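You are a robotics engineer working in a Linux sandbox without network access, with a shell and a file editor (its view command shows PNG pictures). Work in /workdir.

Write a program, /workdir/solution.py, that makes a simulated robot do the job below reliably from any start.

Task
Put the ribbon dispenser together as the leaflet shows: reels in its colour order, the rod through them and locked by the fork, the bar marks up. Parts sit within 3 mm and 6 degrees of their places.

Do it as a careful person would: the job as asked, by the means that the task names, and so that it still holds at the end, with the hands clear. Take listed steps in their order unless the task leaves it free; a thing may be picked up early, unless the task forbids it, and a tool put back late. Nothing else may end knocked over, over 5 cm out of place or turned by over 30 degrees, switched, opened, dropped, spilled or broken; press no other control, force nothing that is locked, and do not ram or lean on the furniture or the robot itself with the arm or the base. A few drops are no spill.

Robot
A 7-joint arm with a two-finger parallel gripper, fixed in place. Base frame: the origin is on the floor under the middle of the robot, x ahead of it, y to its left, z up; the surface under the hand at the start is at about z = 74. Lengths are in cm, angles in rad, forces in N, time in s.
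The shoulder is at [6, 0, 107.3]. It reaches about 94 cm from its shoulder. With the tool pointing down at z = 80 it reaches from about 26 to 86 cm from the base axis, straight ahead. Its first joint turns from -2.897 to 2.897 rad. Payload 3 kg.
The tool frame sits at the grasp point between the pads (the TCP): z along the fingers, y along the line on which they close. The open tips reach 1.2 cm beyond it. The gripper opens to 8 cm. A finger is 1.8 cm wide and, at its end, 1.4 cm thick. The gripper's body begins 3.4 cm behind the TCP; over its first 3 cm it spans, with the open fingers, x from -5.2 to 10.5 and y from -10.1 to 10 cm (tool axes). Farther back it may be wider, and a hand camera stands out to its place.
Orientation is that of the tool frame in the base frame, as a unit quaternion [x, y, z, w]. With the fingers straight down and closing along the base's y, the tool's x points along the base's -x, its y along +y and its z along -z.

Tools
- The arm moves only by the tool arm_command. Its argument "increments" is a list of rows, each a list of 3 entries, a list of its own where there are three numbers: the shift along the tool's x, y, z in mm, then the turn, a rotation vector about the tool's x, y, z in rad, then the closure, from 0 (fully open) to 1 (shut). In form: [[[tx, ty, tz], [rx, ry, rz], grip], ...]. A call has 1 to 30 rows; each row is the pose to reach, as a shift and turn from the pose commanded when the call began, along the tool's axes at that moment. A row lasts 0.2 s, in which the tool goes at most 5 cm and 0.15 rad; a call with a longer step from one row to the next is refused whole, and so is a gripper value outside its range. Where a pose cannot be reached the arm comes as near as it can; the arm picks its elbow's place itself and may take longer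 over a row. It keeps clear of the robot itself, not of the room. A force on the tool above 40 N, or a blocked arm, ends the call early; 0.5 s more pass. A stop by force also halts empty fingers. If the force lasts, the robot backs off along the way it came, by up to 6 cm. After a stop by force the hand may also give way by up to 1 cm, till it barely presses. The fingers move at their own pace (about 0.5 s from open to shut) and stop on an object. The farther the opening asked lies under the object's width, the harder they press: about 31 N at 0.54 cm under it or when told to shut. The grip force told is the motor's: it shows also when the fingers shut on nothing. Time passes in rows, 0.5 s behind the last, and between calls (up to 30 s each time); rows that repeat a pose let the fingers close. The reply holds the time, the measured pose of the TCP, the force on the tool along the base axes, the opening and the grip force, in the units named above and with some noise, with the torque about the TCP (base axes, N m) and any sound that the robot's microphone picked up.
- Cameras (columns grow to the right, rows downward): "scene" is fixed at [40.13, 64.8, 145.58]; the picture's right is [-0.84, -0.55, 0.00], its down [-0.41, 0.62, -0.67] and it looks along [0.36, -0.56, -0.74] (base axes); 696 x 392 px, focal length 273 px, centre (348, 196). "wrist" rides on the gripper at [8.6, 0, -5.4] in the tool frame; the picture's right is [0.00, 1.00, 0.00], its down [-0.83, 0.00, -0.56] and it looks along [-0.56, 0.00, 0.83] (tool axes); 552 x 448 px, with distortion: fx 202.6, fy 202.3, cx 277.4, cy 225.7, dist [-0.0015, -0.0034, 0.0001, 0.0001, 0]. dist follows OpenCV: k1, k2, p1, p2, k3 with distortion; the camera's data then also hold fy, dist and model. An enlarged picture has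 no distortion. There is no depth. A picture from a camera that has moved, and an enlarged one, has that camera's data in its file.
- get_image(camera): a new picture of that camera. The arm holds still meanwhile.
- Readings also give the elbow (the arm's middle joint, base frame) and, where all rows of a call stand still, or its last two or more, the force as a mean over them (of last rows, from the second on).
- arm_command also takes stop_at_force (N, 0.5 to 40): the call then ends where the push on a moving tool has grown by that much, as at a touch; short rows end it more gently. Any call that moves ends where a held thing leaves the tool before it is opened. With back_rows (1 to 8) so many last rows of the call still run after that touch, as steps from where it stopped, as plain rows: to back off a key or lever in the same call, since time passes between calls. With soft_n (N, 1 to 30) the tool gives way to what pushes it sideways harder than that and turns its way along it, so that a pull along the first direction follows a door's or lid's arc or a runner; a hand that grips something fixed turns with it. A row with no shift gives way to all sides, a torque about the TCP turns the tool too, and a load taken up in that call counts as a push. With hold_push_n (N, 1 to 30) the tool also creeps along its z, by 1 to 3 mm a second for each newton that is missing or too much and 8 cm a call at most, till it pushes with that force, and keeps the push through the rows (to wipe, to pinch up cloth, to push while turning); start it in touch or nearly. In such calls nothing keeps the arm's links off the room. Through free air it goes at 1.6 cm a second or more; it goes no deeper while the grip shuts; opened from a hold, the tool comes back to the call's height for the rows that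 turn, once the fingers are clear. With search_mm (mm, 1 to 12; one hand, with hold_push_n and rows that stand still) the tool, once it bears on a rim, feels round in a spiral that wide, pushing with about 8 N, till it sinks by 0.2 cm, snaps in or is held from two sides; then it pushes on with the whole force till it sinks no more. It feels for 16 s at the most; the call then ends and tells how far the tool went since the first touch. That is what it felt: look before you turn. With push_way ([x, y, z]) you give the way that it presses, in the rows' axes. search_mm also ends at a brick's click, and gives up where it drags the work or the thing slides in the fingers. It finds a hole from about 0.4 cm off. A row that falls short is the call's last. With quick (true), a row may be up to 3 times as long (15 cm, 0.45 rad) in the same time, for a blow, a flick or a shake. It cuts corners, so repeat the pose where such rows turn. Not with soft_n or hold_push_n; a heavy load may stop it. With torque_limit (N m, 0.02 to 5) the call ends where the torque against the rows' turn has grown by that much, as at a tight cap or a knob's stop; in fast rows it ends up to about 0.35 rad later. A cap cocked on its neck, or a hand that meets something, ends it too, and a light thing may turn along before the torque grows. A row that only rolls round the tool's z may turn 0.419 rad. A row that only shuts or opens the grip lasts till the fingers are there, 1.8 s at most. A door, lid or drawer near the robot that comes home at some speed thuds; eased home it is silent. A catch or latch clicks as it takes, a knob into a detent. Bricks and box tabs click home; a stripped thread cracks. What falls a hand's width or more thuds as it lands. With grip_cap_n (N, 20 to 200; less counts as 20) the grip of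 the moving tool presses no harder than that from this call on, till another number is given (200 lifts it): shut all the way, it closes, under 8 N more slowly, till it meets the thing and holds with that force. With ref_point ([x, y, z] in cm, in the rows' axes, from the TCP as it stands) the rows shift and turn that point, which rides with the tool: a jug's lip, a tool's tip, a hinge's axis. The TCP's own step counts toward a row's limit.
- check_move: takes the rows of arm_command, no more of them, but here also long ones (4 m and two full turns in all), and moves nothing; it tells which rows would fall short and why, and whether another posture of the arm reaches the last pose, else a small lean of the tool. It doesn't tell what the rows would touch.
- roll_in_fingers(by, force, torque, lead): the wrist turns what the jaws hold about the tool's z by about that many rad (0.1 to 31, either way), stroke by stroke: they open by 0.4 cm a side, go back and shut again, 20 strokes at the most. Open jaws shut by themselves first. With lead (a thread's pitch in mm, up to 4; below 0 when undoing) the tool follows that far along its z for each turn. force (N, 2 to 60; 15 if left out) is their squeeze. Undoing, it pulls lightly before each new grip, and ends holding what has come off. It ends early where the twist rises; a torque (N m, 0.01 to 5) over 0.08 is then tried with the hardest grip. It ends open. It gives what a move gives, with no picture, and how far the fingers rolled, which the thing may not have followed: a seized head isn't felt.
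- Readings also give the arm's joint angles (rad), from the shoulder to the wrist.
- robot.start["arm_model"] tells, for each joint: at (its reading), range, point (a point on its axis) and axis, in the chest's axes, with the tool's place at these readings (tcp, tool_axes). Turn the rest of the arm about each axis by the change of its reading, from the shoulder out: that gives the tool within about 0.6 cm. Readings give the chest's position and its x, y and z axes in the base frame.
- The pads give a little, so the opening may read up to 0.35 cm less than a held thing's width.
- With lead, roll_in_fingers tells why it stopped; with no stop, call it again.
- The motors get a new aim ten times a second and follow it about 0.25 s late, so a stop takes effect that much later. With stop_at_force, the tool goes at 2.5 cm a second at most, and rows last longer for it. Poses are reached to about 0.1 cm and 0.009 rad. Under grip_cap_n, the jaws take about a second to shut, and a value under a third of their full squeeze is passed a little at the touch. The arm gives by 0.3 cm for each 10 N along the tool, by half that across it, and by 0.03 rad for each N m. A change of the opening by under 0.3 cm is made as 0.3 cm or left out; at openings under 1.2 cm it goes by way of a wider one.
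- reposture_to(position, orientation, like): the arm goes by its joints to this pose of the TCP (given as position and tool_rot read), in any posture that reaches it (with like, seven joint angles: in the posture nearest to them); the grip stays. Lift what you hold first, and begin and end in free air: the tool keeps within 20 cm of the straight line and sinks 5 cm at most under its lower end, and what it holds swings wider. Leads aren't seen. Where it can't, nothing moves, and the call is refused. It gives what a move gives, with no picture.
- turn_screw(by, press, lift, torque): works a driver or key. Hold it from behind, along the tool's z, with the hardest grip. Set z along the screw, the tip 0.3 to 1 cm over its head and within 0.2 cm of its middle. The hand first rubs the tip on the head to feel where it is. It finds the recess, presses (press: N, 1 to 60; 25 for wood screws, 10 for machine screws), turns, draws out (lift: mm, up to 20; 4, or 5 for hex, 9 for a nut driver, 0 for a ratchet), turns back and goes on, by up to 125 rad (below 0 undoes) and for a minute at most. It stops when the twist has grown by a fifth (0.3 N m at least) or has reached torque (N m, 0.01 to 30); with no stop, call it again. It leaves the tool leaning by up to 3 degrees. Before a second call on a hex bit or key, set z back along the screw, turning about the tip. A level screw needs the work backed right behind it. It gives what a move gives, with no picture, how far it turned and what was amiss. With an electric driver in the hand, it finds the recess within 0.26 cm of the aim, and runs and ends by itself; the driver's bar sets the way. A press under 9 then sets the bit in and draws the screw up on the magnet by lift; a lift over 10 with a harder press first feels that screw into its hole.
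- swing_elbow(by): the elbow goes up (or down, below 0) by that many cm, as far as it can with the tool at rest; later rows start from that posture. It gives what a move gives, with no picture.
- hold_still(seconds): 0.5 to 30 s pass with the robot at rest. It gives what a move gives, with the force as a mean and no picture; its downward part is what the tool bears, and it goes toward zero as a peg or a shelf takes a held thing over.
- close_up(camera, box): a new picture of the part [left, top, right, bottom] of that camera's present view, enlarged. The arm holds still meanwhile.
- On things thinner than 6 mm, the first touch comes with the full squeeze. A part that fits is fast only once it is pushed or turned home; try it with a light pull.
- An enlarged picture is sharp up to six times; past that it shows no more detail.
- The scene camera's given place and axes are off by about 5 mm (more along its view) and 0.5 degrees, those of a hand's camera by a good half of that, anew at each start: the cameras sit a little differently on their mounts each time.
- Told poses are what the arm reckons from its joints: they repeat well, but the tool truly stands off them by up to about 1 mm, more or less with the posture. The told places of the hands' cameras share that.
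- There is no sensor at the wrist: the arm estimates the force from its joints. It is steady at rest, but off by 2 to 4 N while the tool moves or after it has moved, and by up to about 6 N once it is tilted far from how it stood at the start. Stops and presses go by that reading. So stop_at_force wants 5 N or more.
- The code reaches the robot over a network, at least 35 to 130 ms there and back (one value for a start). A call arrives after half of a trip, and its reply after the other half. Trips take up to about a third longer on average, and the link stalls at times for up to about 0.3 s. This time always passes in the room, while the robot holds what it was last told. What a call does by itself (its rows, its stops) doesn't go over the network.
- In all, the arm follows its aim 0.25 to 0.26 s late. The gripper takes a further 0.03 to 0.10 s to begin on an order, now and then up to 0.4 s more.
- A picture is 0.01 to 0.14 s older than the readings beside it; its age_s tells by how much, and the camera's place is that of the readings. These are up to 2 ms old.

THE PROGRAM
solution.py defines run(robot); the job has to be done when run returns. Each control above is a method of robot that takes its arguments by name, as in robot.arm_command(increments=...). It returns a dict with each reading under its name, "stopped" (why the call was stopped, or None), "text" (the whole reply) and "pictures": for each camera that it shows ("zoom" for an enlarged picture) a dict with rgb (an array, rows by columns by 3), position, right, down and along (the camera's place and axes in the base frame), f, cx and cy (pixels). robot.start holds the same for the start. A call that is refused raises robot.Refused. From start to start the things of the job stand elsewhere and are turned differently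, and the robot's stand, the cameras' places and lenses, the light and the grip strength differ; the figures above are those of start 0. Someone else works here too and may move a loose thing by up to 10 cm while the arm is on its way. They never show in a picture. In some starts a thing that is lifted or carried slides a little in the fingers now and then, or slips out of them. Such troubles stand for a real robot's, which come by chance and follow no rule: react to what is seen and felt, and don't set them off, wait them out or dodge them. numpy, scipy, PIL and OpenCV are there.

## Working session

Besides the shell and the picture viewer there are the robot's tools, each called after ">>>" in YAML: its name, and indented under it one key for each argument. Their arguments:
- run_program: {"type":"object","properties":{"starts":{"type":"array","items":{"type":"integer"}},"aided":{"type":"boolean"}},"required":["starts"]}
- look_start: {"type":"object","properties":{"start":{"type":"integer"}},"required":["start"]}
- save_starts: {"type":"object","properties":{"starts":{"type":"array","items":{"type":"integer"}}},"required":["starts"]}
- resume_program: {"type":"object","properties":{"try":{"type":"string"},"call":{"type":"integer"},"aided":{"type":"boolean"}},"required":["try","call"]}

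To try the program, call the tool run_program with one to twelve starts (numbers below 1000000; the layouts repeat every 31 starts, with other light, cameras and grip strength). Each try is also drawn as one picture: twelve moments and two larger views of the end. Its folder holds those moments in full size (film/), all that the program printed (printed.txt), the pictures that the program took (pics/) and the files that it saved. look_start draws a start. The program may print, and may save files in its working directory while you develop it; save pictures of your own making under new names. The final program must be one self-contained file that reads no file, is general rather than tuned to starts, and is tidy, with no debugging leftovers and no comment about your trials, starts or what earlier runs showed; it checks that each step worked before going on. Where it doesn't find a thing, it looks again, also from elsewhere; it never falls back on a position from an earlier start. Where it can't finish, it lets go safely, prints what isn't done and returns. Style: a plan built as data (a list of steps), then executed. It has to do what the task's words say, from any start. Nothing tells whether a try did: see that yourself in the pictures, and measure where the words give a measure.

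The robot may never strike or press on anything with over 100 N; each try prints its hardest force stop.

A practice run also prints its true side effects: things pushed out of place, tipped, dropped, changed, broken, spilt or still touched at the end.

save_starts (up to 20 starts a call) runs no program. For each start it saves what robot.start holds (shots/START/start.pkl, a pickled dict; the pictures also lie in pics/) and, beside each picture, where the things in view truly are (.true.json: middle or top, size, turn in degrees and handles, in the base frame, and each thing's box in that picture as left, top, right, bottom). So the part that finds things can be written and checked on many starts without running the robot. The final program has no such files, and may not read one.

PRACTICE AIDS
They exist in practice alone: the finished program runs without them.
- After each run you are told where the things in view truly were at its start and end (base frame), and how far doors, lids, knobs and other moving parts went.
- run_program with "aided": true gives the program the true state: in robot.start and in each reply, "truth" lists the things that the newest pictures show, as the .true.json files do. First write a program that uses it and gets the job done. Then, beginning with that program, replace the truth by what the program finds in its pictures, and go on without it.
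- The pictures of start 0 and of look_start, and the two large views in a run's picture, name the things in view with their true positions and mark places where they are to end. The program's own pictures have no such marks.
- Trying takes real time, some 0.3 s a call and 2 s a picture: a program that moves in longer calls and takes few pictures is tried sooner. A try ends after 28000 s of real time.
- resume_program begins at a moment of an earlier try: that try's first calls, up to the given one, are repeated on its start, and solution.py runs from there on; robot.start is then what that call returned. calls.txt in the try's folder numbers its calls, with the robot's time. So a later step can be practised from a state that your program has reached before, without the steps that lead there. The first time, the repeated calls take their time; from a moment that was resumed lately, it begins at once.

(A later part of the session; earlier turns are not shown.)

```bash
cd /workdir; ls; wc -l src/*; cat build.py; cat src/0*.py src/10_geom.py src/20_shapes.py
```

```text
build.py
cal.pkl
cal0.py
collect.py
dev.py
dv.py
lib0.py
m1.py
m2.py
m3.py
mont.py
pics
prog.py
runs
shots
solution.py
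src
start0
summ.py
t1.py
t2.py
worlds.pkl
   90 src/10_geom.py
  294 src/20_shapes.py
   43 src/25_kinds.py
   91 src/30_world.py
  229 src/40_arm.py
  208 src/50_view.py
  272 src/60_fit.py
  224 src/70_look.py
 1451 total
"""build.py [extra files...]: joins src/*.py (+ dev extras) into solution.py and prog.py (importable, no extras)"""
import glob,sys
core=''.join(open(f).read() for f in sorted(glob.glob('src/*.py'))).rstrip()+'\n'
open('prog.py','w').write(core)
if '--only' not in sys.argv:
    open('solution.py','w').write(core+''.join('\n\n'+open(f).read() for f in sys.argv[1:]))
"""Puts the ribbon dispenser together as its leaflet shows.

Lengths are in cm and angles in degrees (joint angles in rad). A pose is a 4 x 4 matrix in the
base frame. Every thing has a model of convex solids, which serves both to find it in the
pictures and to keep the hand clear of it.
"""
import itertools
from dataclasses import dataclass, field
from functools import cache, cached_property

import cv2
import numpy as np
from scipy import ndimage
from scipy.spatial import ConvexHull
from scipy.spatial.transform import Rotation


class Trouble(Exception):
    """Something went otherwise than planned; the step may be tried again."""


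# ------------------------------------------------------------------------------------ poses

def shift(x=0.0, y=0.0, z=0.0):
    pose = np.eye(4)
    pose[:3, 3] = x, y, z
    return pose


def turn(axis, degrees):
    pose = np.eye(4)
    pose[:3, :3] = Rotation.from_euler(axis, degrees, degrees=True).as_matrix()
    return pose


def make_pose(position, rotation):
    pose = shift(*position)
    pose[:3, :3] = rotation
    return pose


def inverse(pose):
    return make_pose(-pose[:3, :3].T @ pose[:3, 3], pose[:3, :3].T)


def moved(pose, points):
    return np.asarray(points, float) @ pose[:3, :3].T + pose[:3, 3]


def raised(pose, height):
    return shift(z=height) @ pose


def nudged(pose, step, pivot=None):
    """The pose shifted by step[:3] and turned by the rotation vector step[3:] about a point."""
    pivot = pose[:3, 3] if pivot is None else pivot
    spin = Rotation.from_rotvec(step[3:]).as_matrix()
    return make_pose(pivot + step[:3] + spin @ (pose[:3, 3] - pivot), spin @ pose[:3, :3])


def step_between(start, end):
    spin = Rotation.from_matrix(end[:3, :3] @ start[:3, :3].T).as_rotvec()
    return np.r_[end[:3, 3] - start[:3, 3], spin]


def apart(first, second):
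    """The distance and the angle between two poses."""
    step = step_between(first, second)
    return np.linalg.norm(step[:3]), np.degrees(np.linalg.norm(step[3:]))


def between(start, end, count):
    """So many poses on the straight way, the end included."""
    step = step_between(start, end)
    return [nudged(start, step * (k + 1) / count) for k in range(count)]


def unit(vectors):
    return vectors / np.maximum(np.linalg.norm(vectors, axis=-1, keepdims=True), 1e-9)


def heading(vector):
    return np.degrees(np.arctan2(vector[1], vector[0]))


def tool_down(position, yaw, tilt=0.0):
    """The tool pointing down; its camera looks along yaw, and a tilt lowers the camera."""
    return shift(*position) @ turn("z", yaw) @ turn("y", 180 - tilt)


# ----------------------------------------------------------------------------------- shapes

class Solid:
    """The convex hull of some corners, in one colour."""

    def __init__(self, corners, colour=None, crisp=True):
        self.corners, self.colour, self.crisp = np.asarray(corners, float), colour, crisp
        self.hull = ConvexHull(self.corners)
        _, first = np.unique(np.round(self.hull.equations, 4) + 0.0, axis=0, return_index=True)
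        self.planes = self.hull.equations[first]

    def edges(self):
        """Each edge as its two ends and the normals of the two faces that meet there."""
        normals = self.hull.equations[:, :3]
        for face, neighbours in enumerate(self.hull.neighbors):
            for corner, other in enumerate(neighbours):
                if other > face and normals[face] @ normals[other] < 0.9995:
                    ends = self.corners[np.delete(self.hull.simplices[face], corner)]
                    yield ends[0], ends[1], normals[face], normals[other]

    def scatter(self, spacing):
        """Points spread over the faces, with their normals."""
        triangles = self.corners[self.hull.simplices]
        sides = triangles[:, 1:] - triangles[:, :1]
        areas = np.linalg.norm(np.cross(sides[:, 0], sides[:, 1]), axis=1) / 2
        count = np.arange(int(areas.sum() / spacing ** 2) + 1)
        faces = np.searchsorted(np.cumsum(areas) / areas.sum(), (count + 0.5) / len(count))
        mix = np.outer(count, (0.7548777, 0.5698403)) % 1
        mix = np.where(mix.sum(1, keepdims=True) > 1, 1 - mix, mix)
        points = triangles[faces, 0] + np.einsum("nk,nkd->nd", mix, sides[faces])
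        return points, self.hull.equations[faces, :3]


def span(half_or_range):
    return (-half_or_range, half_or_range) if np.isscalar(half_or_range) else half_or_range


def box(x, y, z, colour=None, crisp=True):
    """Each extent is a half width or a range."""
    return Solid(list(itertools.product(span(x), span(y), span(z))), colour, crisp)


def prism(axis, extent, outline, colour=None, crisp=True):
    return Solid([np.insert(point, axis, end) for point in np.array(outline, float)
                  for end in span(extent)], colour, crisp)


def ring(axis, centre, radius, sides=24):
    angles = (np.arange(sides) + 0.5) * 2 * np.pi / sides
    radius = radius * 2 / (1 + np.cos(np.pi / sides))
    return np.insert(radius * np.c_[np.cos(angles), np.sin(angles)], axis, 0.0, axis=1) + centre


def lathe(axis, profile, colour, centre=(0, 0, 0), sides=24):
    """A round solid; the profile lists (place along the axis, radius)."""
    return Solid(np.vstack([ring(axis, centre + np.eye(3)[axis] * along, radius, sides)
                            for along, radius in profile]), colour)


def rectangle(x, y, z):
    (left, right), (near, far) = span(x), span(y)
    return np.array([(left, near, z), (right, near, z), (right, far, z), (left, far, z)], float)


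def stations(start, end, spacing):
    count = max(1, round(np.linalg.norm(end - start) / spacing))
    return start + np.outer((np.arange(count) + 0.5) / count, end - start)


class Shape:
    """Solids, plus marks: outlines drawn on a face, each given with that face's normal."""

    def __init__(self, solids, marks=(), grain=0.3, paint=None, detail=700):
        self.solids, self.marks, self.grain = solids, marks, grain
        self.paint, self.detail = paint, detail
        self.planes = np.vstack([solid.planes for solid in solids])
        self.firsts = np.cumsum([0] + [len(solid.planes) for solid in solids[:-1]])
        self.corners = np.vstack([solid.corners for solid in solids])
        self.low, self.high = self.corners.min(0), self.corners.max(0)
        self.centre = (self.low + self.high) / 2
        self.radius = np.linalg.norm(self.corners - self.centre, axis=1).max()
        self.colours = [COLOURS.index(solid.colour) for solid in solids if solid.colour]

    def gap(self, points, radii=0.0):
        """A lower bound of the distance to each point or ball, below zero inside."""
        gaps = np.maximum(self.low - points, points - self.high).max(1)
        near = gaps - radii < 1.5
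        if near.any():
            heights = self.planes[:, :3] @ points[near].T + self.planes[:, 3:]
            gaps[near] = np.maximum.reduceat(heights, self.firsts).min(0).clip(gaps[near])
        return gaps - radii

    def hides(self, points, eye, slack=0.03):
        """Which points are hidden from the eye by this shape."""
        hidden = np.zeros(len(points), bool)
        rays = eye - points
        nearest = np.clip(np.sum((self.centre - points) * rays, 1) / np.sum(rays ** 2, 1), 0, 1)
        near = np.linalg.norm(points + nearest[:, None] * rays - self.centre, axis=1) < self.radius
        heights = self.planes[:, :3] @ points[near].T + self.planes[:, 3:] + slack
        slopes = self.planes[:, :3] @ rays[near].T
        crossing = -heights / np.where(np.abs(slopes) < 1e-9, 1e-9, slopes)
        enter = np.maximum.reduceat(np.where(slopes <= -1e-9, crossing, 0), self.firsts)
        leave = np.minimum.reduceat(np.where(slopes > -1e-9, crossing, 1), self.firsts)
        hidden[near] = (enter.clip(0) < leave.clip(None, 1)).any(0)
        return hidden

    @cached_property
    def outline(self):
        """Points on the edges, each with its tangent, two face normals and a weight."""
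        edges = [(*edge, 1.0 if solid.crisp else 0.2)
                 for solid in self.solids for edge in solid.edges()]
        for loop, normal in self.marks:
            edges += [(start, end, normal, normal, 1.0)
                      for start, end in zip(loop, np.roll(loop, -1, 0))][len(loop) == 2:]
        rows = []
        for start, end, first, second, weight in edges:
            points = stations(start, end, self.grain)
            weight *= min(1.0, np.linalg.norm(end - start) / self.grain)
            rows += [np.r_[point, unit(end - start), first, second, weight] for point in points]
        rows = np.array(rows)
        rows = rows[self.gap(rows[:, :3] + 0.04 * unit(rows[:, 6:9] + rows[:, 9:12])) > -0.005]
        return rows[:, :3], rows[:, 3:6], rows[:, 6:9], rows[:, 9:12], rows[:, 12]

    @cached_property
    def skin(self):
        """Points on the open faces, with their normals, colours and the area of each."""
        spacing = np.sqrt(sum(solid.hull.area for solid in self.solids) / self.detail)
        patches = [solid.scatter(spacing) for solid in self.solids]
        points, normals = (np.vstack(part) for part in zip(*patches))
        colours = np.repeat(self.colours, [len(patch[0]) for patch in patches])
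        if self.paint:
            colours = self.paint(points, colours)
        bare = (self.gap(points + 0.03 * normals) > 0) & (colours >= 0)
        return points[bare], normals[bare], colours[bare], spacing ** 2

    @cached_property
    def probes(self):
        """Points that stand for the shape when it is checked against others."""
        points = np.vstack([self.corners, self.outline[0], self.skin[0]])
        cells = np.round(points / min(0.5 + self.radius / 40, 1.0))
        return points[np.unique(cells, axis=0, return_index=True)[1]]


X, Y, Z = np.eye(3)
RIBBONS = ("red", "pink", "yellow", "green", "blue", "purple")
COLOURS = ("wood", "walnut", "slate", "pale", "black", "ink") + RIBBONS

# The dispenser's origin lies under the middle of its trough. Its x runs from the thick wall
# (fork) to the thin wall (knob), and the pegs are on its -y side.
AXIS_HEIGHT, WALL_TOP, PLATE_TOP = 4.04, 6.4, 1.4
THIN_WALL, THICK_WALL, FORK_SLOT = (8.25, 9.25), (-10.3, -8.25), (-9.6, -9.05)
REEL_PLACES, DIVIDER_PLACES = (-6.6, -3.3, 0.0, 3.3, 6.6), (-4.95, -1.65, 1.65, 4.95)
PEG_X, PEG_Y = 7.0, -5.6
BOARD_SLOTS = [shift(x, 4.2, 2.8) for x in (-10.5, -7, -3.5, 0)]   # where it holds dividers


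def dispenser_shape():
    solids = [box((-10.9, 9.5), (-6.8, 4.6), (0, PLATE_TOP), "walnut", crisp=False)]
    solids += [box(wall, 4, (PLATE_TOP, WALL_TOP), "walnut") for wall in (THIN_WALL, THICK_WALL)]
    for side in (-1, 1):
        solids.append(box(8.25, (3.45 * side, 4 * side), (PLATE_TOP, 3.2), "walnut"))
        solids.append(lathe(2, [(PLATE_TOP, 0.27), (2.1, 0.27), (2.45, 0.12)], "yellow",
                            (PEG_X * side, PEG_Y, 0), 12))
        cradle = np.array([(0.72, PLATE_TOP), (2.35, 2.5), (2.9, 2.5), (2.9, PLATE_TOP)])
        for x in REEL_PLACES:
            left, right = x - 1.4, x + 1.4
            rib = [(left, PLATE_TOP), (left, 2.8), (left + 0.2, 3.1), (right - 0.2, 3.1),
                   (right, 2.8), (right, PLATE_TOP)]
            solids.append(prism(0, (left, right), cradle * (side, 1), "walnut"))
            solids.append(prism(1, (2.9 * side, 3.45 * side), rib, "walnut"))
    holes = [(THIN_WALL[1], 0.75, X), (THIN_WALL[0], 0.53, -X),
             (THICK_WALL[1], 0.85, X), (THICK_WALL[0], 0.53, -X)]
    marks = [(ring(0, (x, 0, AXIS_HEIGHT), radius, 16), way) for x, radius, way in holes]
    return Shape(solids, marks + [(rectangle(FORK_SLOT, 1.25, WALL_TOP), Z)], 0.4)


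def reel_shape(colour):
    def paint(points, colours):
        radius = np.hypot(points[:, 1], points[:, 2])
        face = np.abs(points[:, 0]) > 1.09
        colours = np.where(face & (radius > 1.15) & (radius < 2.25), COLOURS.index(colour), colours)
        return np.where(face & (radius < 0.75), -1, colours)

    solids = [lathe(0, [(-0.96, 2.5), (0.96, 2.5)], colour)]
    solids += [lathe(0, [(0.96 * side, 2.6), (1.1 * side, 2.6)], "pale") for side in (-1, 1)]
    marks = [(ring(0, 1.1 * side * X, radius), side * X)
             for side in (-1, 1) for radius in (0.75, 1.15, 2.25)]
    return Shape(solids, marks, 0.35, paint)


def divider_shape():
    marks = [(ring(0, (0.2 * side, 0, 0.6), 0.75, 16), side * X) for side in (-1, 1)]
    return Shape([box(0.2, 3.35, 2.0, "pale")], marks, 0.2)


def rod_shape():
    profiles = [[(-11.65, 0.08), (-10.8, 0.44), (-10.5, 0.44), (-10.3, 0.22)],
                [(-10.3, 0.22), (-9.55, 0.22)], [(-9.55, 0.44), (8.9, 0.44)]]
    knob = lathe(0, [(8.9, 1.2), (11.7, 1.2)], "black")
    return Shape([lathe(0, profile, "pale", sides=16) for profile in profiles] + [knob], grain=0.25)


def fork_shape():
    prong = np.array([(1.2, -1.05), (1.2, -2.35), (1.0, -2.6), (0.65, -2.6), (0.3, -2.1),
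                      (0.3, -1.05)])
    solids = [box(0.65, 1.2, (0.8, 2.6), "red"), box(0.21, 1.2, (-1.05, 0.8), "red")]
    return Shape(solids + [prism(0, 0.21, prong * (side, 1), "red") for side in (-1, 1)], grain=0.1)


def bar_shape():
    marks = [(ring(2, (x, 0, 0.7 * side), 0.35, 12), side * Z)
             for x in (-PEG_X, PEG_X) for side in (-1, 1)]
    marks += [(np.array([(x, -0.7, 0.7), (x, 0.7, 0.7)]), Z) for x in np.linspace(-5.8, 5.8, 13)]
    return Shape([box(8.5, 0.9, 0.7, "yellow")], marks, 0.25)


def board_shape():
    solids = [box(13.5, 8.5, (0, 0.58), "slate"), box(12.5, (0.15, 8.15), (0.58, 2.05), "slate")]
    rest = np.array([(0, 0.58), (0, 2.2), (1.35, 3.15), (1.65, 2.7), (1.65, 0.58)])
    solids += [prism(0, (x - 0.65, x + 0.65), rest * (side, 1) - (6.5, 0), "slate", crisp=False)
               for x in (-6, 6) for side in (-1, 1)]
    return Shape(solids, [(rectangle((4.18, 4.82), (2.9, 5.5), 2.05), Z)], 0.6)


def tray_shape():
    ridge = np.array([(0.78, 0.6), (2.35, 1.7), (2.9, 1.2), (2.9, 0.6)])
    solids = [prism(0, 8.7, ridge * (side, 1) + (y, 0), "slate")
              for y in (-4.8, 4.8) for side in (-1, 1)]
    return Shape([box(9.5, 9.5, (0, 0.6), "slate")] + solids, grain=0.6)


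# The leaflet's page leans back from its foot. Its last panel draws the dispenser from above.
PAGE = turn("x", 60)
PLAN_VIEW = PAGE @ shift(14.95, 7.1, 0) @ np.diag([0.395, 0.395, 0, 1])


def leaflet_shape():
    def paint(points, colours):
        x, y, depth = moved(inverse(PAGE), points).T
        drawn = np.min([np.maximum(np.abs(x - a) - width, np.abs(y - b) - height)
                        for a, b, width, height in drawings], axis=0)
        colours = np.where(drawn < 0, COLOURS.index("ink"), colours)
        telling = (drawn < 0) | ((drawn > 1.3) & (drawn < 2)) | (y < 1.2)
        return np.where(telling & (depth > -0.01), colours, -1)

    drawings = [(-15.3, 18.8, 3, 1.5), (4.8, 6.6, 3.2, 1.6), (14.7, 6.7, 3.9, 2.2)]
    page = moved(PAGE, rectangle(21, (0.3, 30.3), 0))
    lines = [[(x, 1, 0), (x, 27.2, 0)] for x in (-20.1, -10.05, 0, 10.05, 20.1)]
    lines += [[(-20.1, y, 0), (20.1, y, 0)] for y in (1, 14.1, 27.2)]
    loops = [moved(PAGE, line) for line in lines]
    loops.append(moved(PLAN_VIEW, rectangle((-10.65, 9.5), (-6.7, 4.55), 0)))
    solids = [Solid(np.vstack([page, page - 0.4 * PAGE[:3, 2]]), "pale"),
              Solid(np.vstack([page - 0.2 * PAGE[:3, 2], rectangle(20, (1, 19), 0)]), "ink", False)]
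    return Shape(solids, [(loop, PAGE[:3, 2]) for loop in loops], 0.8, paint, 15000)


def finger_solids(opening):
    pad, shank = rectangle(0.9, (0, 1.5), 1.2), rectangle(1.05, (0, 2.65), -3.4)
    parts = [np.vstack([pad, rectangle(0.9, (0, 1.65), -0.6)]),
             np.vstack([rectangle(0.9, (0.6, 1.65), -0.6), shank])]
    return [Solid((part + Y * opening / 2) * (1, side, 1)) for part in parts for side in (-1, 1)]


def palm_solids():
    """The gripper's body, the box on one side of it, and the camera on its stalk."""
    body = np.vstack([rectangle(1.3, 10.1, -3.4), rectangle(2, 10.1, -4.2), rectangle(3, 10.1, -15)])
    return [Solid(body), box((-5.2, -2), 1.65, (-8.1, -4.5)),
            prism(1, 1.4, [(9.5, -4.9), (11, -7), (9, -8.3), (7.4, -6.2)]),
            prism(1, 0.6, [(2, -9), (2, -10.3), (8.5, -7.9), (8, -6.8)])]


def surface_points(solids, spacing):
    points = [solid.corners for solid in solids] + [solid.scatter(spacing)[0] for solid in solids]
    points += [stations(*edge[:2], spacing) for solid in solids for edge in solid.edges()]
    return np.vstack(points)


FINGER_POINTS = surface_points(finger_solids(0.0)[1::2], 0.55)
PALM_POINTS = np.vstack([surface_points(palm_solids()[:1], 1.8),
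                         surface_points(palm_solids()[1:], 1.0)])


@cache
def hand_shape(opening):
    return Shape(finger_solids(opening) + palm_solids())


def hand_probes(opening):
    """Small balls that cover the hand, in the tool frame: their centres and radii."""
    finger = FINGER_POINTS + Y * opening / 2
    radii = np.r_[np.zeros(2 * len(finger)), np.full(len(PALM_POINTS), 0.2)]
    return np.vstack([finger, finger * (1, -1, 1), PALM_POINTS]), radii

cat: 'src/0*.py': No such file or directory
```

```bash
cd /workdir; cat src/25_kinds.py src/30_world.py src/40_arm.py
```

```text
# ------------------------------------------------------------------------------------ kinds

@dataclass(eq=False)
class Kind:
    """What is known beforehand of one kind of thing."""
    shape: Shape
    tell: str                     # the colour that gives it away
    rests: tuple = (np.eye(4),)   # the ways it can lie on a flat top
    twins: tuple = ()             # turns after which it looks much the same
    anchor: np.ndarray = None     # where that colour is, if not all over
    level: bool = False           # it always stands flat on the table
    symmetries: tuple = (np.eye(4),)
    pinches: tuple = ()

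    def __post_init__(self):
        self.anchor = self.shape.centre if self.anchor is None else self.anchor
        self.rests = [raised(rest, -moved(rest, self.shape.corners)[:, 2].min())
                      for rest in self.rests]


def about(point, rotation):
    return shift(*point) @ rotation @ shift(*-np.array(point))


SAME = np.eye(4)
DISPENSER = Kind(dispenser_shape(), "walnut", twins=(about((-0.7, -1.1, 0), turn("z", 180)),),
                 level=True)
BOARD = Kind(board_shape(), "slate", twins=(turn("z", 180),), level=True)
TRAY = Kind(tray_shape(), "slate", twins=(turn("z", 90),), level=True)
LEAFLET = Kind(leaflet_shape(), "walnut", anchor=moved(PAGE, (10, 6.7, 0)), level=True)
DIVIDER = Kind(divider_shape(), "pale", rests=(SAME, turn("y", 90)), twins=(turn("y", 180),))
REELS = {colour: Kind(reel_shape(colour), colour, rests=(SAME, turn("y", 90))) for colour in RIBBONS}
ROD = Kind(rod_shape(), "black", rests=(SAME,), anchor=10.3 * X)
FORK = Kind(fork_shape(), "red", rests=(SAME, turn("y", 180), turn("y", 90), turn("x", 90)),
            twins=(turn("x", 180),))
BAR = Kind(bar_shape(), "yellow", rests=(SAME, turn("x", 90)), twins=(turn("x", 180),))

DIVIDERS = [f"divider {number}" for number in (1, 2, 3, 4)]
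CAST = [("dispenser", DISPENSER), ("leaflet", LEAFLET), ("board", BOARD), ("tray", TRAY),
        ("bar", BAR), *((f"{colour} reel", REELS[colour]) for colour in RIBBONS),
        *((name, DIVIDER) for name in DIVIDERS), ("rod", ROD), ("fork", FORK)]


# ------------------------------------------------------------------------------------ world

@dataclass(eq=False)
class Thing:
    name: str
    shape: Shape
    pose: np.ndarray = None      # None while it is not known
    berth: float = 0.0           # the room it is given beyond its shape
    kind: "Kind" = None
    seated: np.ndarray = None    # its pose in the dispenser's frame, once it is put there
    not_at: list = field(default_factory=list)   # places where a look-alike proved to be

    @property
    def centre(self):
        return moved(self.pose, self.shape.centre)

    def gap(self, points, radii=0.0):
        return self.shape.gap(moved(inverse(self.pose), points), radii + self.berth)


class World:
    """What is known of the table and the things on it."""

    def __init__(self):
        self.things = {}
        self.table_top = 74.0
        self.hub = None      # a place over the table with room on all sides
        self.held = None
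        self.grip = None     # the held thing's pose in the tool frame
        self.add(Thing("column", Shape([lathe(2, [(0, 13), (120, 13)], None, (6, 0, 0), 12)]), SAME))
        for name, kind in CAST:
            self.add(Thing(name, kind.shape, kind=kind))

    def __getitem__(self, name):
        return self.things[name]

    def add(self, thing):
        self.things[thing.name] = thing
        return thing

    def placed(self, skip=()):
        return [thing for thing in self.things.values()
                if thing.pose is not None and thing is not self.held and thing not in skip]

    def known(self, *skip):
        """The things whose looks are known, and whose places too."""
        return [thing for thing in self.placed(skip) if thing.kind]

    def on_table(self, points, margin):
        table = self["table"]
        local = moved(inverse(table.pose), points)[..., :2]
        return np.all((local > table.shape.low[:2] + margin)
                      & (local < table.shape.high[:2] - margin), axis=-1)

    def depth(self, points):
        """How far points lie below the table's top, or below a plate that stands on it."""
        floor = np.full(points.shape[:-1], self.table_top)
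        for thing in self.known():
            if thing.kind in (DISPENSER, BOARD, TRAY):
                plate = thing.shape.solids[0].corners
                local = moved(inverse(thing.pose), points)[..., :2]
                over = np.all((local > plate.min(0)[:2] + 0.3) & (local < plate.max(0)[:2] - 0.3), -1)
                floor[over] = self.table_top + plate[:, 2].max()
        return floor - points[..., 2]

    def gap(self, points, radii=0.0, skip=()):
        """The least room that these points or balls have, up to 3 cm."""
        low, high = points.min(0), points.max(0)
        room = 3.0
        for thing in self.placed(skip):
            distance = np.linalg.norm(thing.centre - thing.centre.clip(low, high))
            if distance - thing.shape.radius - thing.berth - np.max(radii) < room:
                room = min(room, thing.gap(points, radii).min())
        return room

    def hand_gap(self, tool, opening, skip=()):
        points, radii = hand_probes(opening)
        return self.gap(moved(tool, points), radii, skip)

    def fine_gap(self, tool, opening):
        """The hand's room, told exactly even from things that are thinner than its probes."""
        hand = Thing("hand", hand_shape(round(opening, 1)), tool)
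        near = [thing for thing in self.known()
                if np.linalg.norm(thing.centre - tool[:3, 3]) < thing.shape.radius + 14]
        return min([self.hand_gap(tool, opening)]
                   + [hand.gap(moved(thing.pose, thing.shape.probes)).min() for thing in near])

    def thing_gap(self, thing, pose, skip=()):
        return self.gap(moved(pose, thing.shape.probes), skip=(thing, *skip))


# -------------------------------------------------------------------------------------- arm

class Chain:
    """The arm's kinematics, from the model that the robot tells."""

    def __init__(self, start):
        model = start["arm_model"]
        chest = make_pose(start["chest position"], np.array(start["chest axes"]).T)
        self.told = np.array(model["at"])
        self.low, self.high = np.array(model["range"]).T + [[0.06], [-0.06]]
        self.low[3] = max(self.low[3], 0.6)
        self.points = moved(chest, model["point"])
        self.axes = unit(np.array(model["axis"]) @ chest[:3, :3].T)
        self.crosses = np.array([np.cross(np.eye(3), axis) for axis in self.axes])
        rotation = Rotation.from_matrix(chest[:3, :3] @ np.array(model["tool_axes"]).T)
        self.tool = make_pose(moved(chest, model["tcp"]), rotation.as_matrix())

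    def links(self, joints):
        """The points and axes of the joints, and the tool's pose."""
        angles = (joints - self.told)[:, None, None]
        spins = (np.eye(3) + np.sin(angles) * self.crosses
                 + (1 - np.cos(angles)) * (self.crosses @ self.crosses))
        rotation, offset, points, axes = np.eye(3), np.zeros(3), [], []
        for point, axis, spin in zip(self.points, self.axes, spins):
            points.append(rotation @ point + offset)
            axes.append(rotation @ axis)
            rotation = rotation @ spin
            offset = points[-1] - rotation @ point
        return np.array(points), np.array(axes), make_pose(offset, rotation) @ self.tool

    def solve(self, target, joints, free=np.ones(7)):
        """The joint angles near the given ones that reach a pose, or None."""
        for _ in range(25):
            points, axes, tool = self.links(joints)
            error = step_between(tool, target) * (1, 1, 1, 30, 30, 30)
            if np.abs(error).max() < 0.02:
                return joints
            slopes = np.c_[np.cross(axes, tool[:3, 3] - points), 30 * axes].T * free
            step = slopes.T @ np.linalg.solve(slopes @ slopes.T + np.eye(6), error)
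            joints = np.clip(joints + step * min(1, 0.4 / np.abs(step).max()), self.low, self.high)
        return None

    def postures(self, target):
        """Postures that reach a pose, the plainest first."""
        way = target[:3, 3] - 20 * target[:3, 2] - self.points[0]
        fold = 2 * np.arccos(np.clip((np.linalg.norm(way) - 7) / 76, 0.3, 0.9))
        lean = np.arccos(unit(way)[2]) - 0.55 * fold
        awkward = []
        for swivel, flip in itertools.product((0.0, -0.5, 0.5), (1, -1)):
            seed = np.array([np.radians(heading(way)) - swivel, lean, swivel, fold + 0.3, 0, 0, 0])
            seed = self._aim_wrist(seed, target, flip).clip(self.low, self.high)
            joints = self.solve(target, seed, np.arange(7) != 2)
            if joints is not None and self.strain(joints) < 0.8:
                yield joints
            elif joints is not None and self.strain(joints) < 2.2:
                awkward.append(joints)
        yield from sorted(awkward, key=self.strain)

    def _aim_wrist(self, joints, target, flip):
        def angle(start, end, axis):
            return np.arctan2(np.cross(start, end) @ axis, start @ end)

        axes, down = self.links(joints)[1], target[:3, 2]
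        hinge = flip * unit(np.cross(axes[4], down))
        joints[4:6] = angle(axes[5], hinge, axes[4]), angle(axes[4], down, hinge)
        roll = angle(self.links(joints)[2][:3, 0], target[:3, 0], down)
        middle = (self.low[6] + self.high[6]) / 2
        joints[6] = (roll - middle + np.pi) % (2 * np.pi) - np.pi + middle
        return joints

    def strain(self, joints):
        """How awkward a posture is: near the joints' limits, or with the wrist twisted."""
        slack = np.minimum(joints - self.low, self.high - joints)
        return 10 * np.sum((0.2 - slack).clip(0)) + 0.5 * abs(joints[4]) + abs(joints[2])

    def probes(self, joints):
        """Balls that cover the arm from the elbow to the gripper: their centres and radii."""
        points, axes, tool = self.links(joints)
        elbow, wrist, side, down = points[3], points[5], axes[5], tool[:3, 2]
        top = tool[:3, 3] - 20.7 * down
        bulge = wrist + 0.45 * (elbow - wrist) + 4 * side
        limbs = [(elbow - 5 * axes[3], elbow + 5 * axes[3], 7.0), (elbow, wrist, 6.2),
                 (bulge, wrist + 8 * side, 5.5), (wrist, top, 5.5),
                 (top + 6 * down, top - 4 * down, 4.8)]
        centres = [np.linspace(start, end, 7) for start, end, _ in limbs]
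        return np.vstack(centres), np.repeat([radius for *_, radius in limbs], 7)


class Arm:
    """Moves the tool, and keeps track of its commanded pose."""

    def __init__(self, robot, world):
        self.robot, self.world, self.chain = robot, world, Chain(robot.start)
        self.closure = float(np.clip(1 - robot.start["grip_width"] / 8, 0, 1))
        self._note(robot.start)

    def _note(self, reply, aim=None):
        self.reply, self.opening = reply, reply["grip_width"]
        self.joints = np.array(reply["joint angles"])
        rotation = Rotation.from_quat(reply["tool_rot"]).as_matrix()
        self.measured = make_pose(reply["position"], rotation)
        arrived = aim is not None and not reply["stopped"]
        self.pose = aim if arrived else self.measured
        return arrived

    def line(self, *poses, speed=20.0, **options):
        """Goes straight from pose to pose, easing in and out; False if it is stopped."""
        way, last = [], self.pose
        for pose in poses:
            distance, angle = apart(last, pose)
            count = int(1.57 * max(distance / (0.2 * speed), angle / 7.5)) + 1
            step = step_between(last, pose)
            way += [nudged(last, step * np.sin(np.pi / 2 * (k + 1) / count) ** 2)
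                    for k in range(count)]
            last = pose
        return self.follow(way + [last], **options)

    def follow(self, way, **options):
        for first in range(0, len(way), 30):
            part, rows = way[first:first + 30], []
            for pose in part:
                step = step_between(np.eye(4), inverse(self.pose) @ pose)
                rows.append([(10 * step[:3]).tolist(), step[3:].tolist(), self.closure])
            if not self._note(self.robot.arm_command(increments=rows, **options), part[-1]):
                return False
        return True

    def feel(self, goal, force=7.0, speed=1.5):
        """Goes slowly to a pose; False if it meets something on the way."""
        distance, angle = apart(self.pose, goal)
        count = int(max(distance / (0.2 * speed), angle / 4)) + 1
        return self.follow(between(self.pose, goal, count), stop_at_force=force)

    def open(self, width):
        """Sets the fingers' opening; 0 shuts them with their full squeeze."""
        self.closure = float(np.clip(1 - width / 8, 0, 1))
        self.follow([self.pose] * 3)

    def room(self, tool, joints):
        """The least room that the arm, the hand and its load have in this posture."""
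        return min(self.hand_room(tool), self.arm_room(joints))

    def hand_room(self, tool):
        world = self.world
        room = world.hand_gap(tool, self.opening)
        return min(room, world.thing_gap(world.held, tool @ world.grip)) if world.held else room

    def arm_room(self, joints, skip=()):
        return self.world.gap(*self.chain.probes(joints), (self.world["column"], *skip))

    def posture(self, *poses, skip=()):
        """A posture at the first pose from which the arm can go on to the others, or None."""
        for joints in self.chain.postures(poses[0]):
            way = self._track(joints, poses[0], poses[1:], 6.0)
            if way is not None and all(self.arm_room(angles, skip) > 0.3
                                       for _, angles in [(poses[0], joints)] + way):
                return joints
        return None

    def _track(self, joints, start, poses, spacing=2.0):
        """The poses and postures along straight lines, or None where the arm can't follow."""
        way = []
        for end in poses:
            distance, angle = apart(start, end)
            for pose in between(start, end, int(np.ceil((distance + angle / 4) / spacing - 0.01))):
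                joints = self.chain.solve(pose, joints)
                if joints is None:
                    return None
                way.append((pose, joints))
            start = end
        return way

    def travel(self, goal, joints=None):
        """Takes the tool through free air to a pose, by a way that keeps clear of everything."""
        joints = self.posture(goal) if joints is None else joints
        if joints is None:
            raise Trouble("a pose is out of reach")
        need = min(1.5, self.room(self.pose, self.joints), self.room(goal, joints)) - 0.2
        distance, angle = apart(self.pose, goal)
        way = self._track(self.joints, self.pose, [goal]) if distance < 25 and angle < 30 else None
        if way is not None and np.abs((way or [(goal, joints)])[-1][1] - joints).max() < 0.35 \
                and all(self.room(*point) > need for point in way):
            arrived = self.line(goal)
        else:
            arrived = self._swing(goal, joints, need)
        if not arrived:
            raise Trouble(f"the arm was stopped on its way: {self.reply['stopped']}")

    def _swing(self, goal, joints, need):
        """Rises and draws back as far as needed, swings by the joints, and comes down."""
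        def detour(pose, lift, pull):
            inward = unit((self.world.hub - pose[:3, 3]) * (1, 1, 0))
            poses = [raised(pose, lift), shift(*(pull * inward)) @ raised(pose, lift)]
            return [each for each, length in zip(poses, (lift, pull)) if length > 0.1]

        top = max(self.pose[2, 3], goal[2, 3])
        choices = itertools.product((0, 3, 7, 12, 20), (0, 8, 18), (0, 8, 18))
        for lift, pull, push in sorted(choices, key=lambda c: 3 * c[0] + c[1] + c[2]):
            leaving = detour(self.pose, max(lift, min(top - self.pose[2, 3], 2 * lift)), pull)
            coming = detour(goal, max(lift, min(top - goal[2, 3], 2 * lift)), push)
            out = self._track(self.joints, self.pose, leaving)
            back = self._track(joints, goal, coming)
            if out is None or back is None:
                continue
            start, end = (out or [(self.pose, self.joints)])[-1], (back or [(goal, joints)])[-1]
            count = int(np.abs((end[1] - start[1]) * (4, 4, 2, 4, 2, 2, 1)).max() / 0.15) + 2
            arc = [(self.chain.links(angles)[2], angles)
                   for angles in np.linspace(start[1], end[1], count)]
            way = arc[count // 2::-3] + arc[count // 2::3] + arc + out + back
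            if all(self.room(*point) > need for point in way):
                return ((not leaving or self.line(*leaving)) and self._reposture(*end)
                        and (not coming or self.line(*coming[-2::-1], goal)))
        raise Trouble("there is no clear way to a pose")

    def _reposture(self, goal, joints):
        count = int(np.abs(joints - self.joints)[:6].max() / 1.0) + 1
        for angles in np.linspace(self.joints, joints, count + 1)[1:]:
            pose = goal if np.allclose(angles, joints) else self.chain.links(angles)[2]
            try:
                reply = self.robot.reposture_to(
                    position=pose[:3, 3].tolist(), like=angles.tolist(),
                    orientation=Rotation.from_matrix(pose[:3, :3]).as_quat().tolist())
            except self.robot.Refused as refusal:
                raise Trouble(f"a move was refused: {refusal}") from refusal
            if not self._note(reply, pose):
                return False
        return True
```

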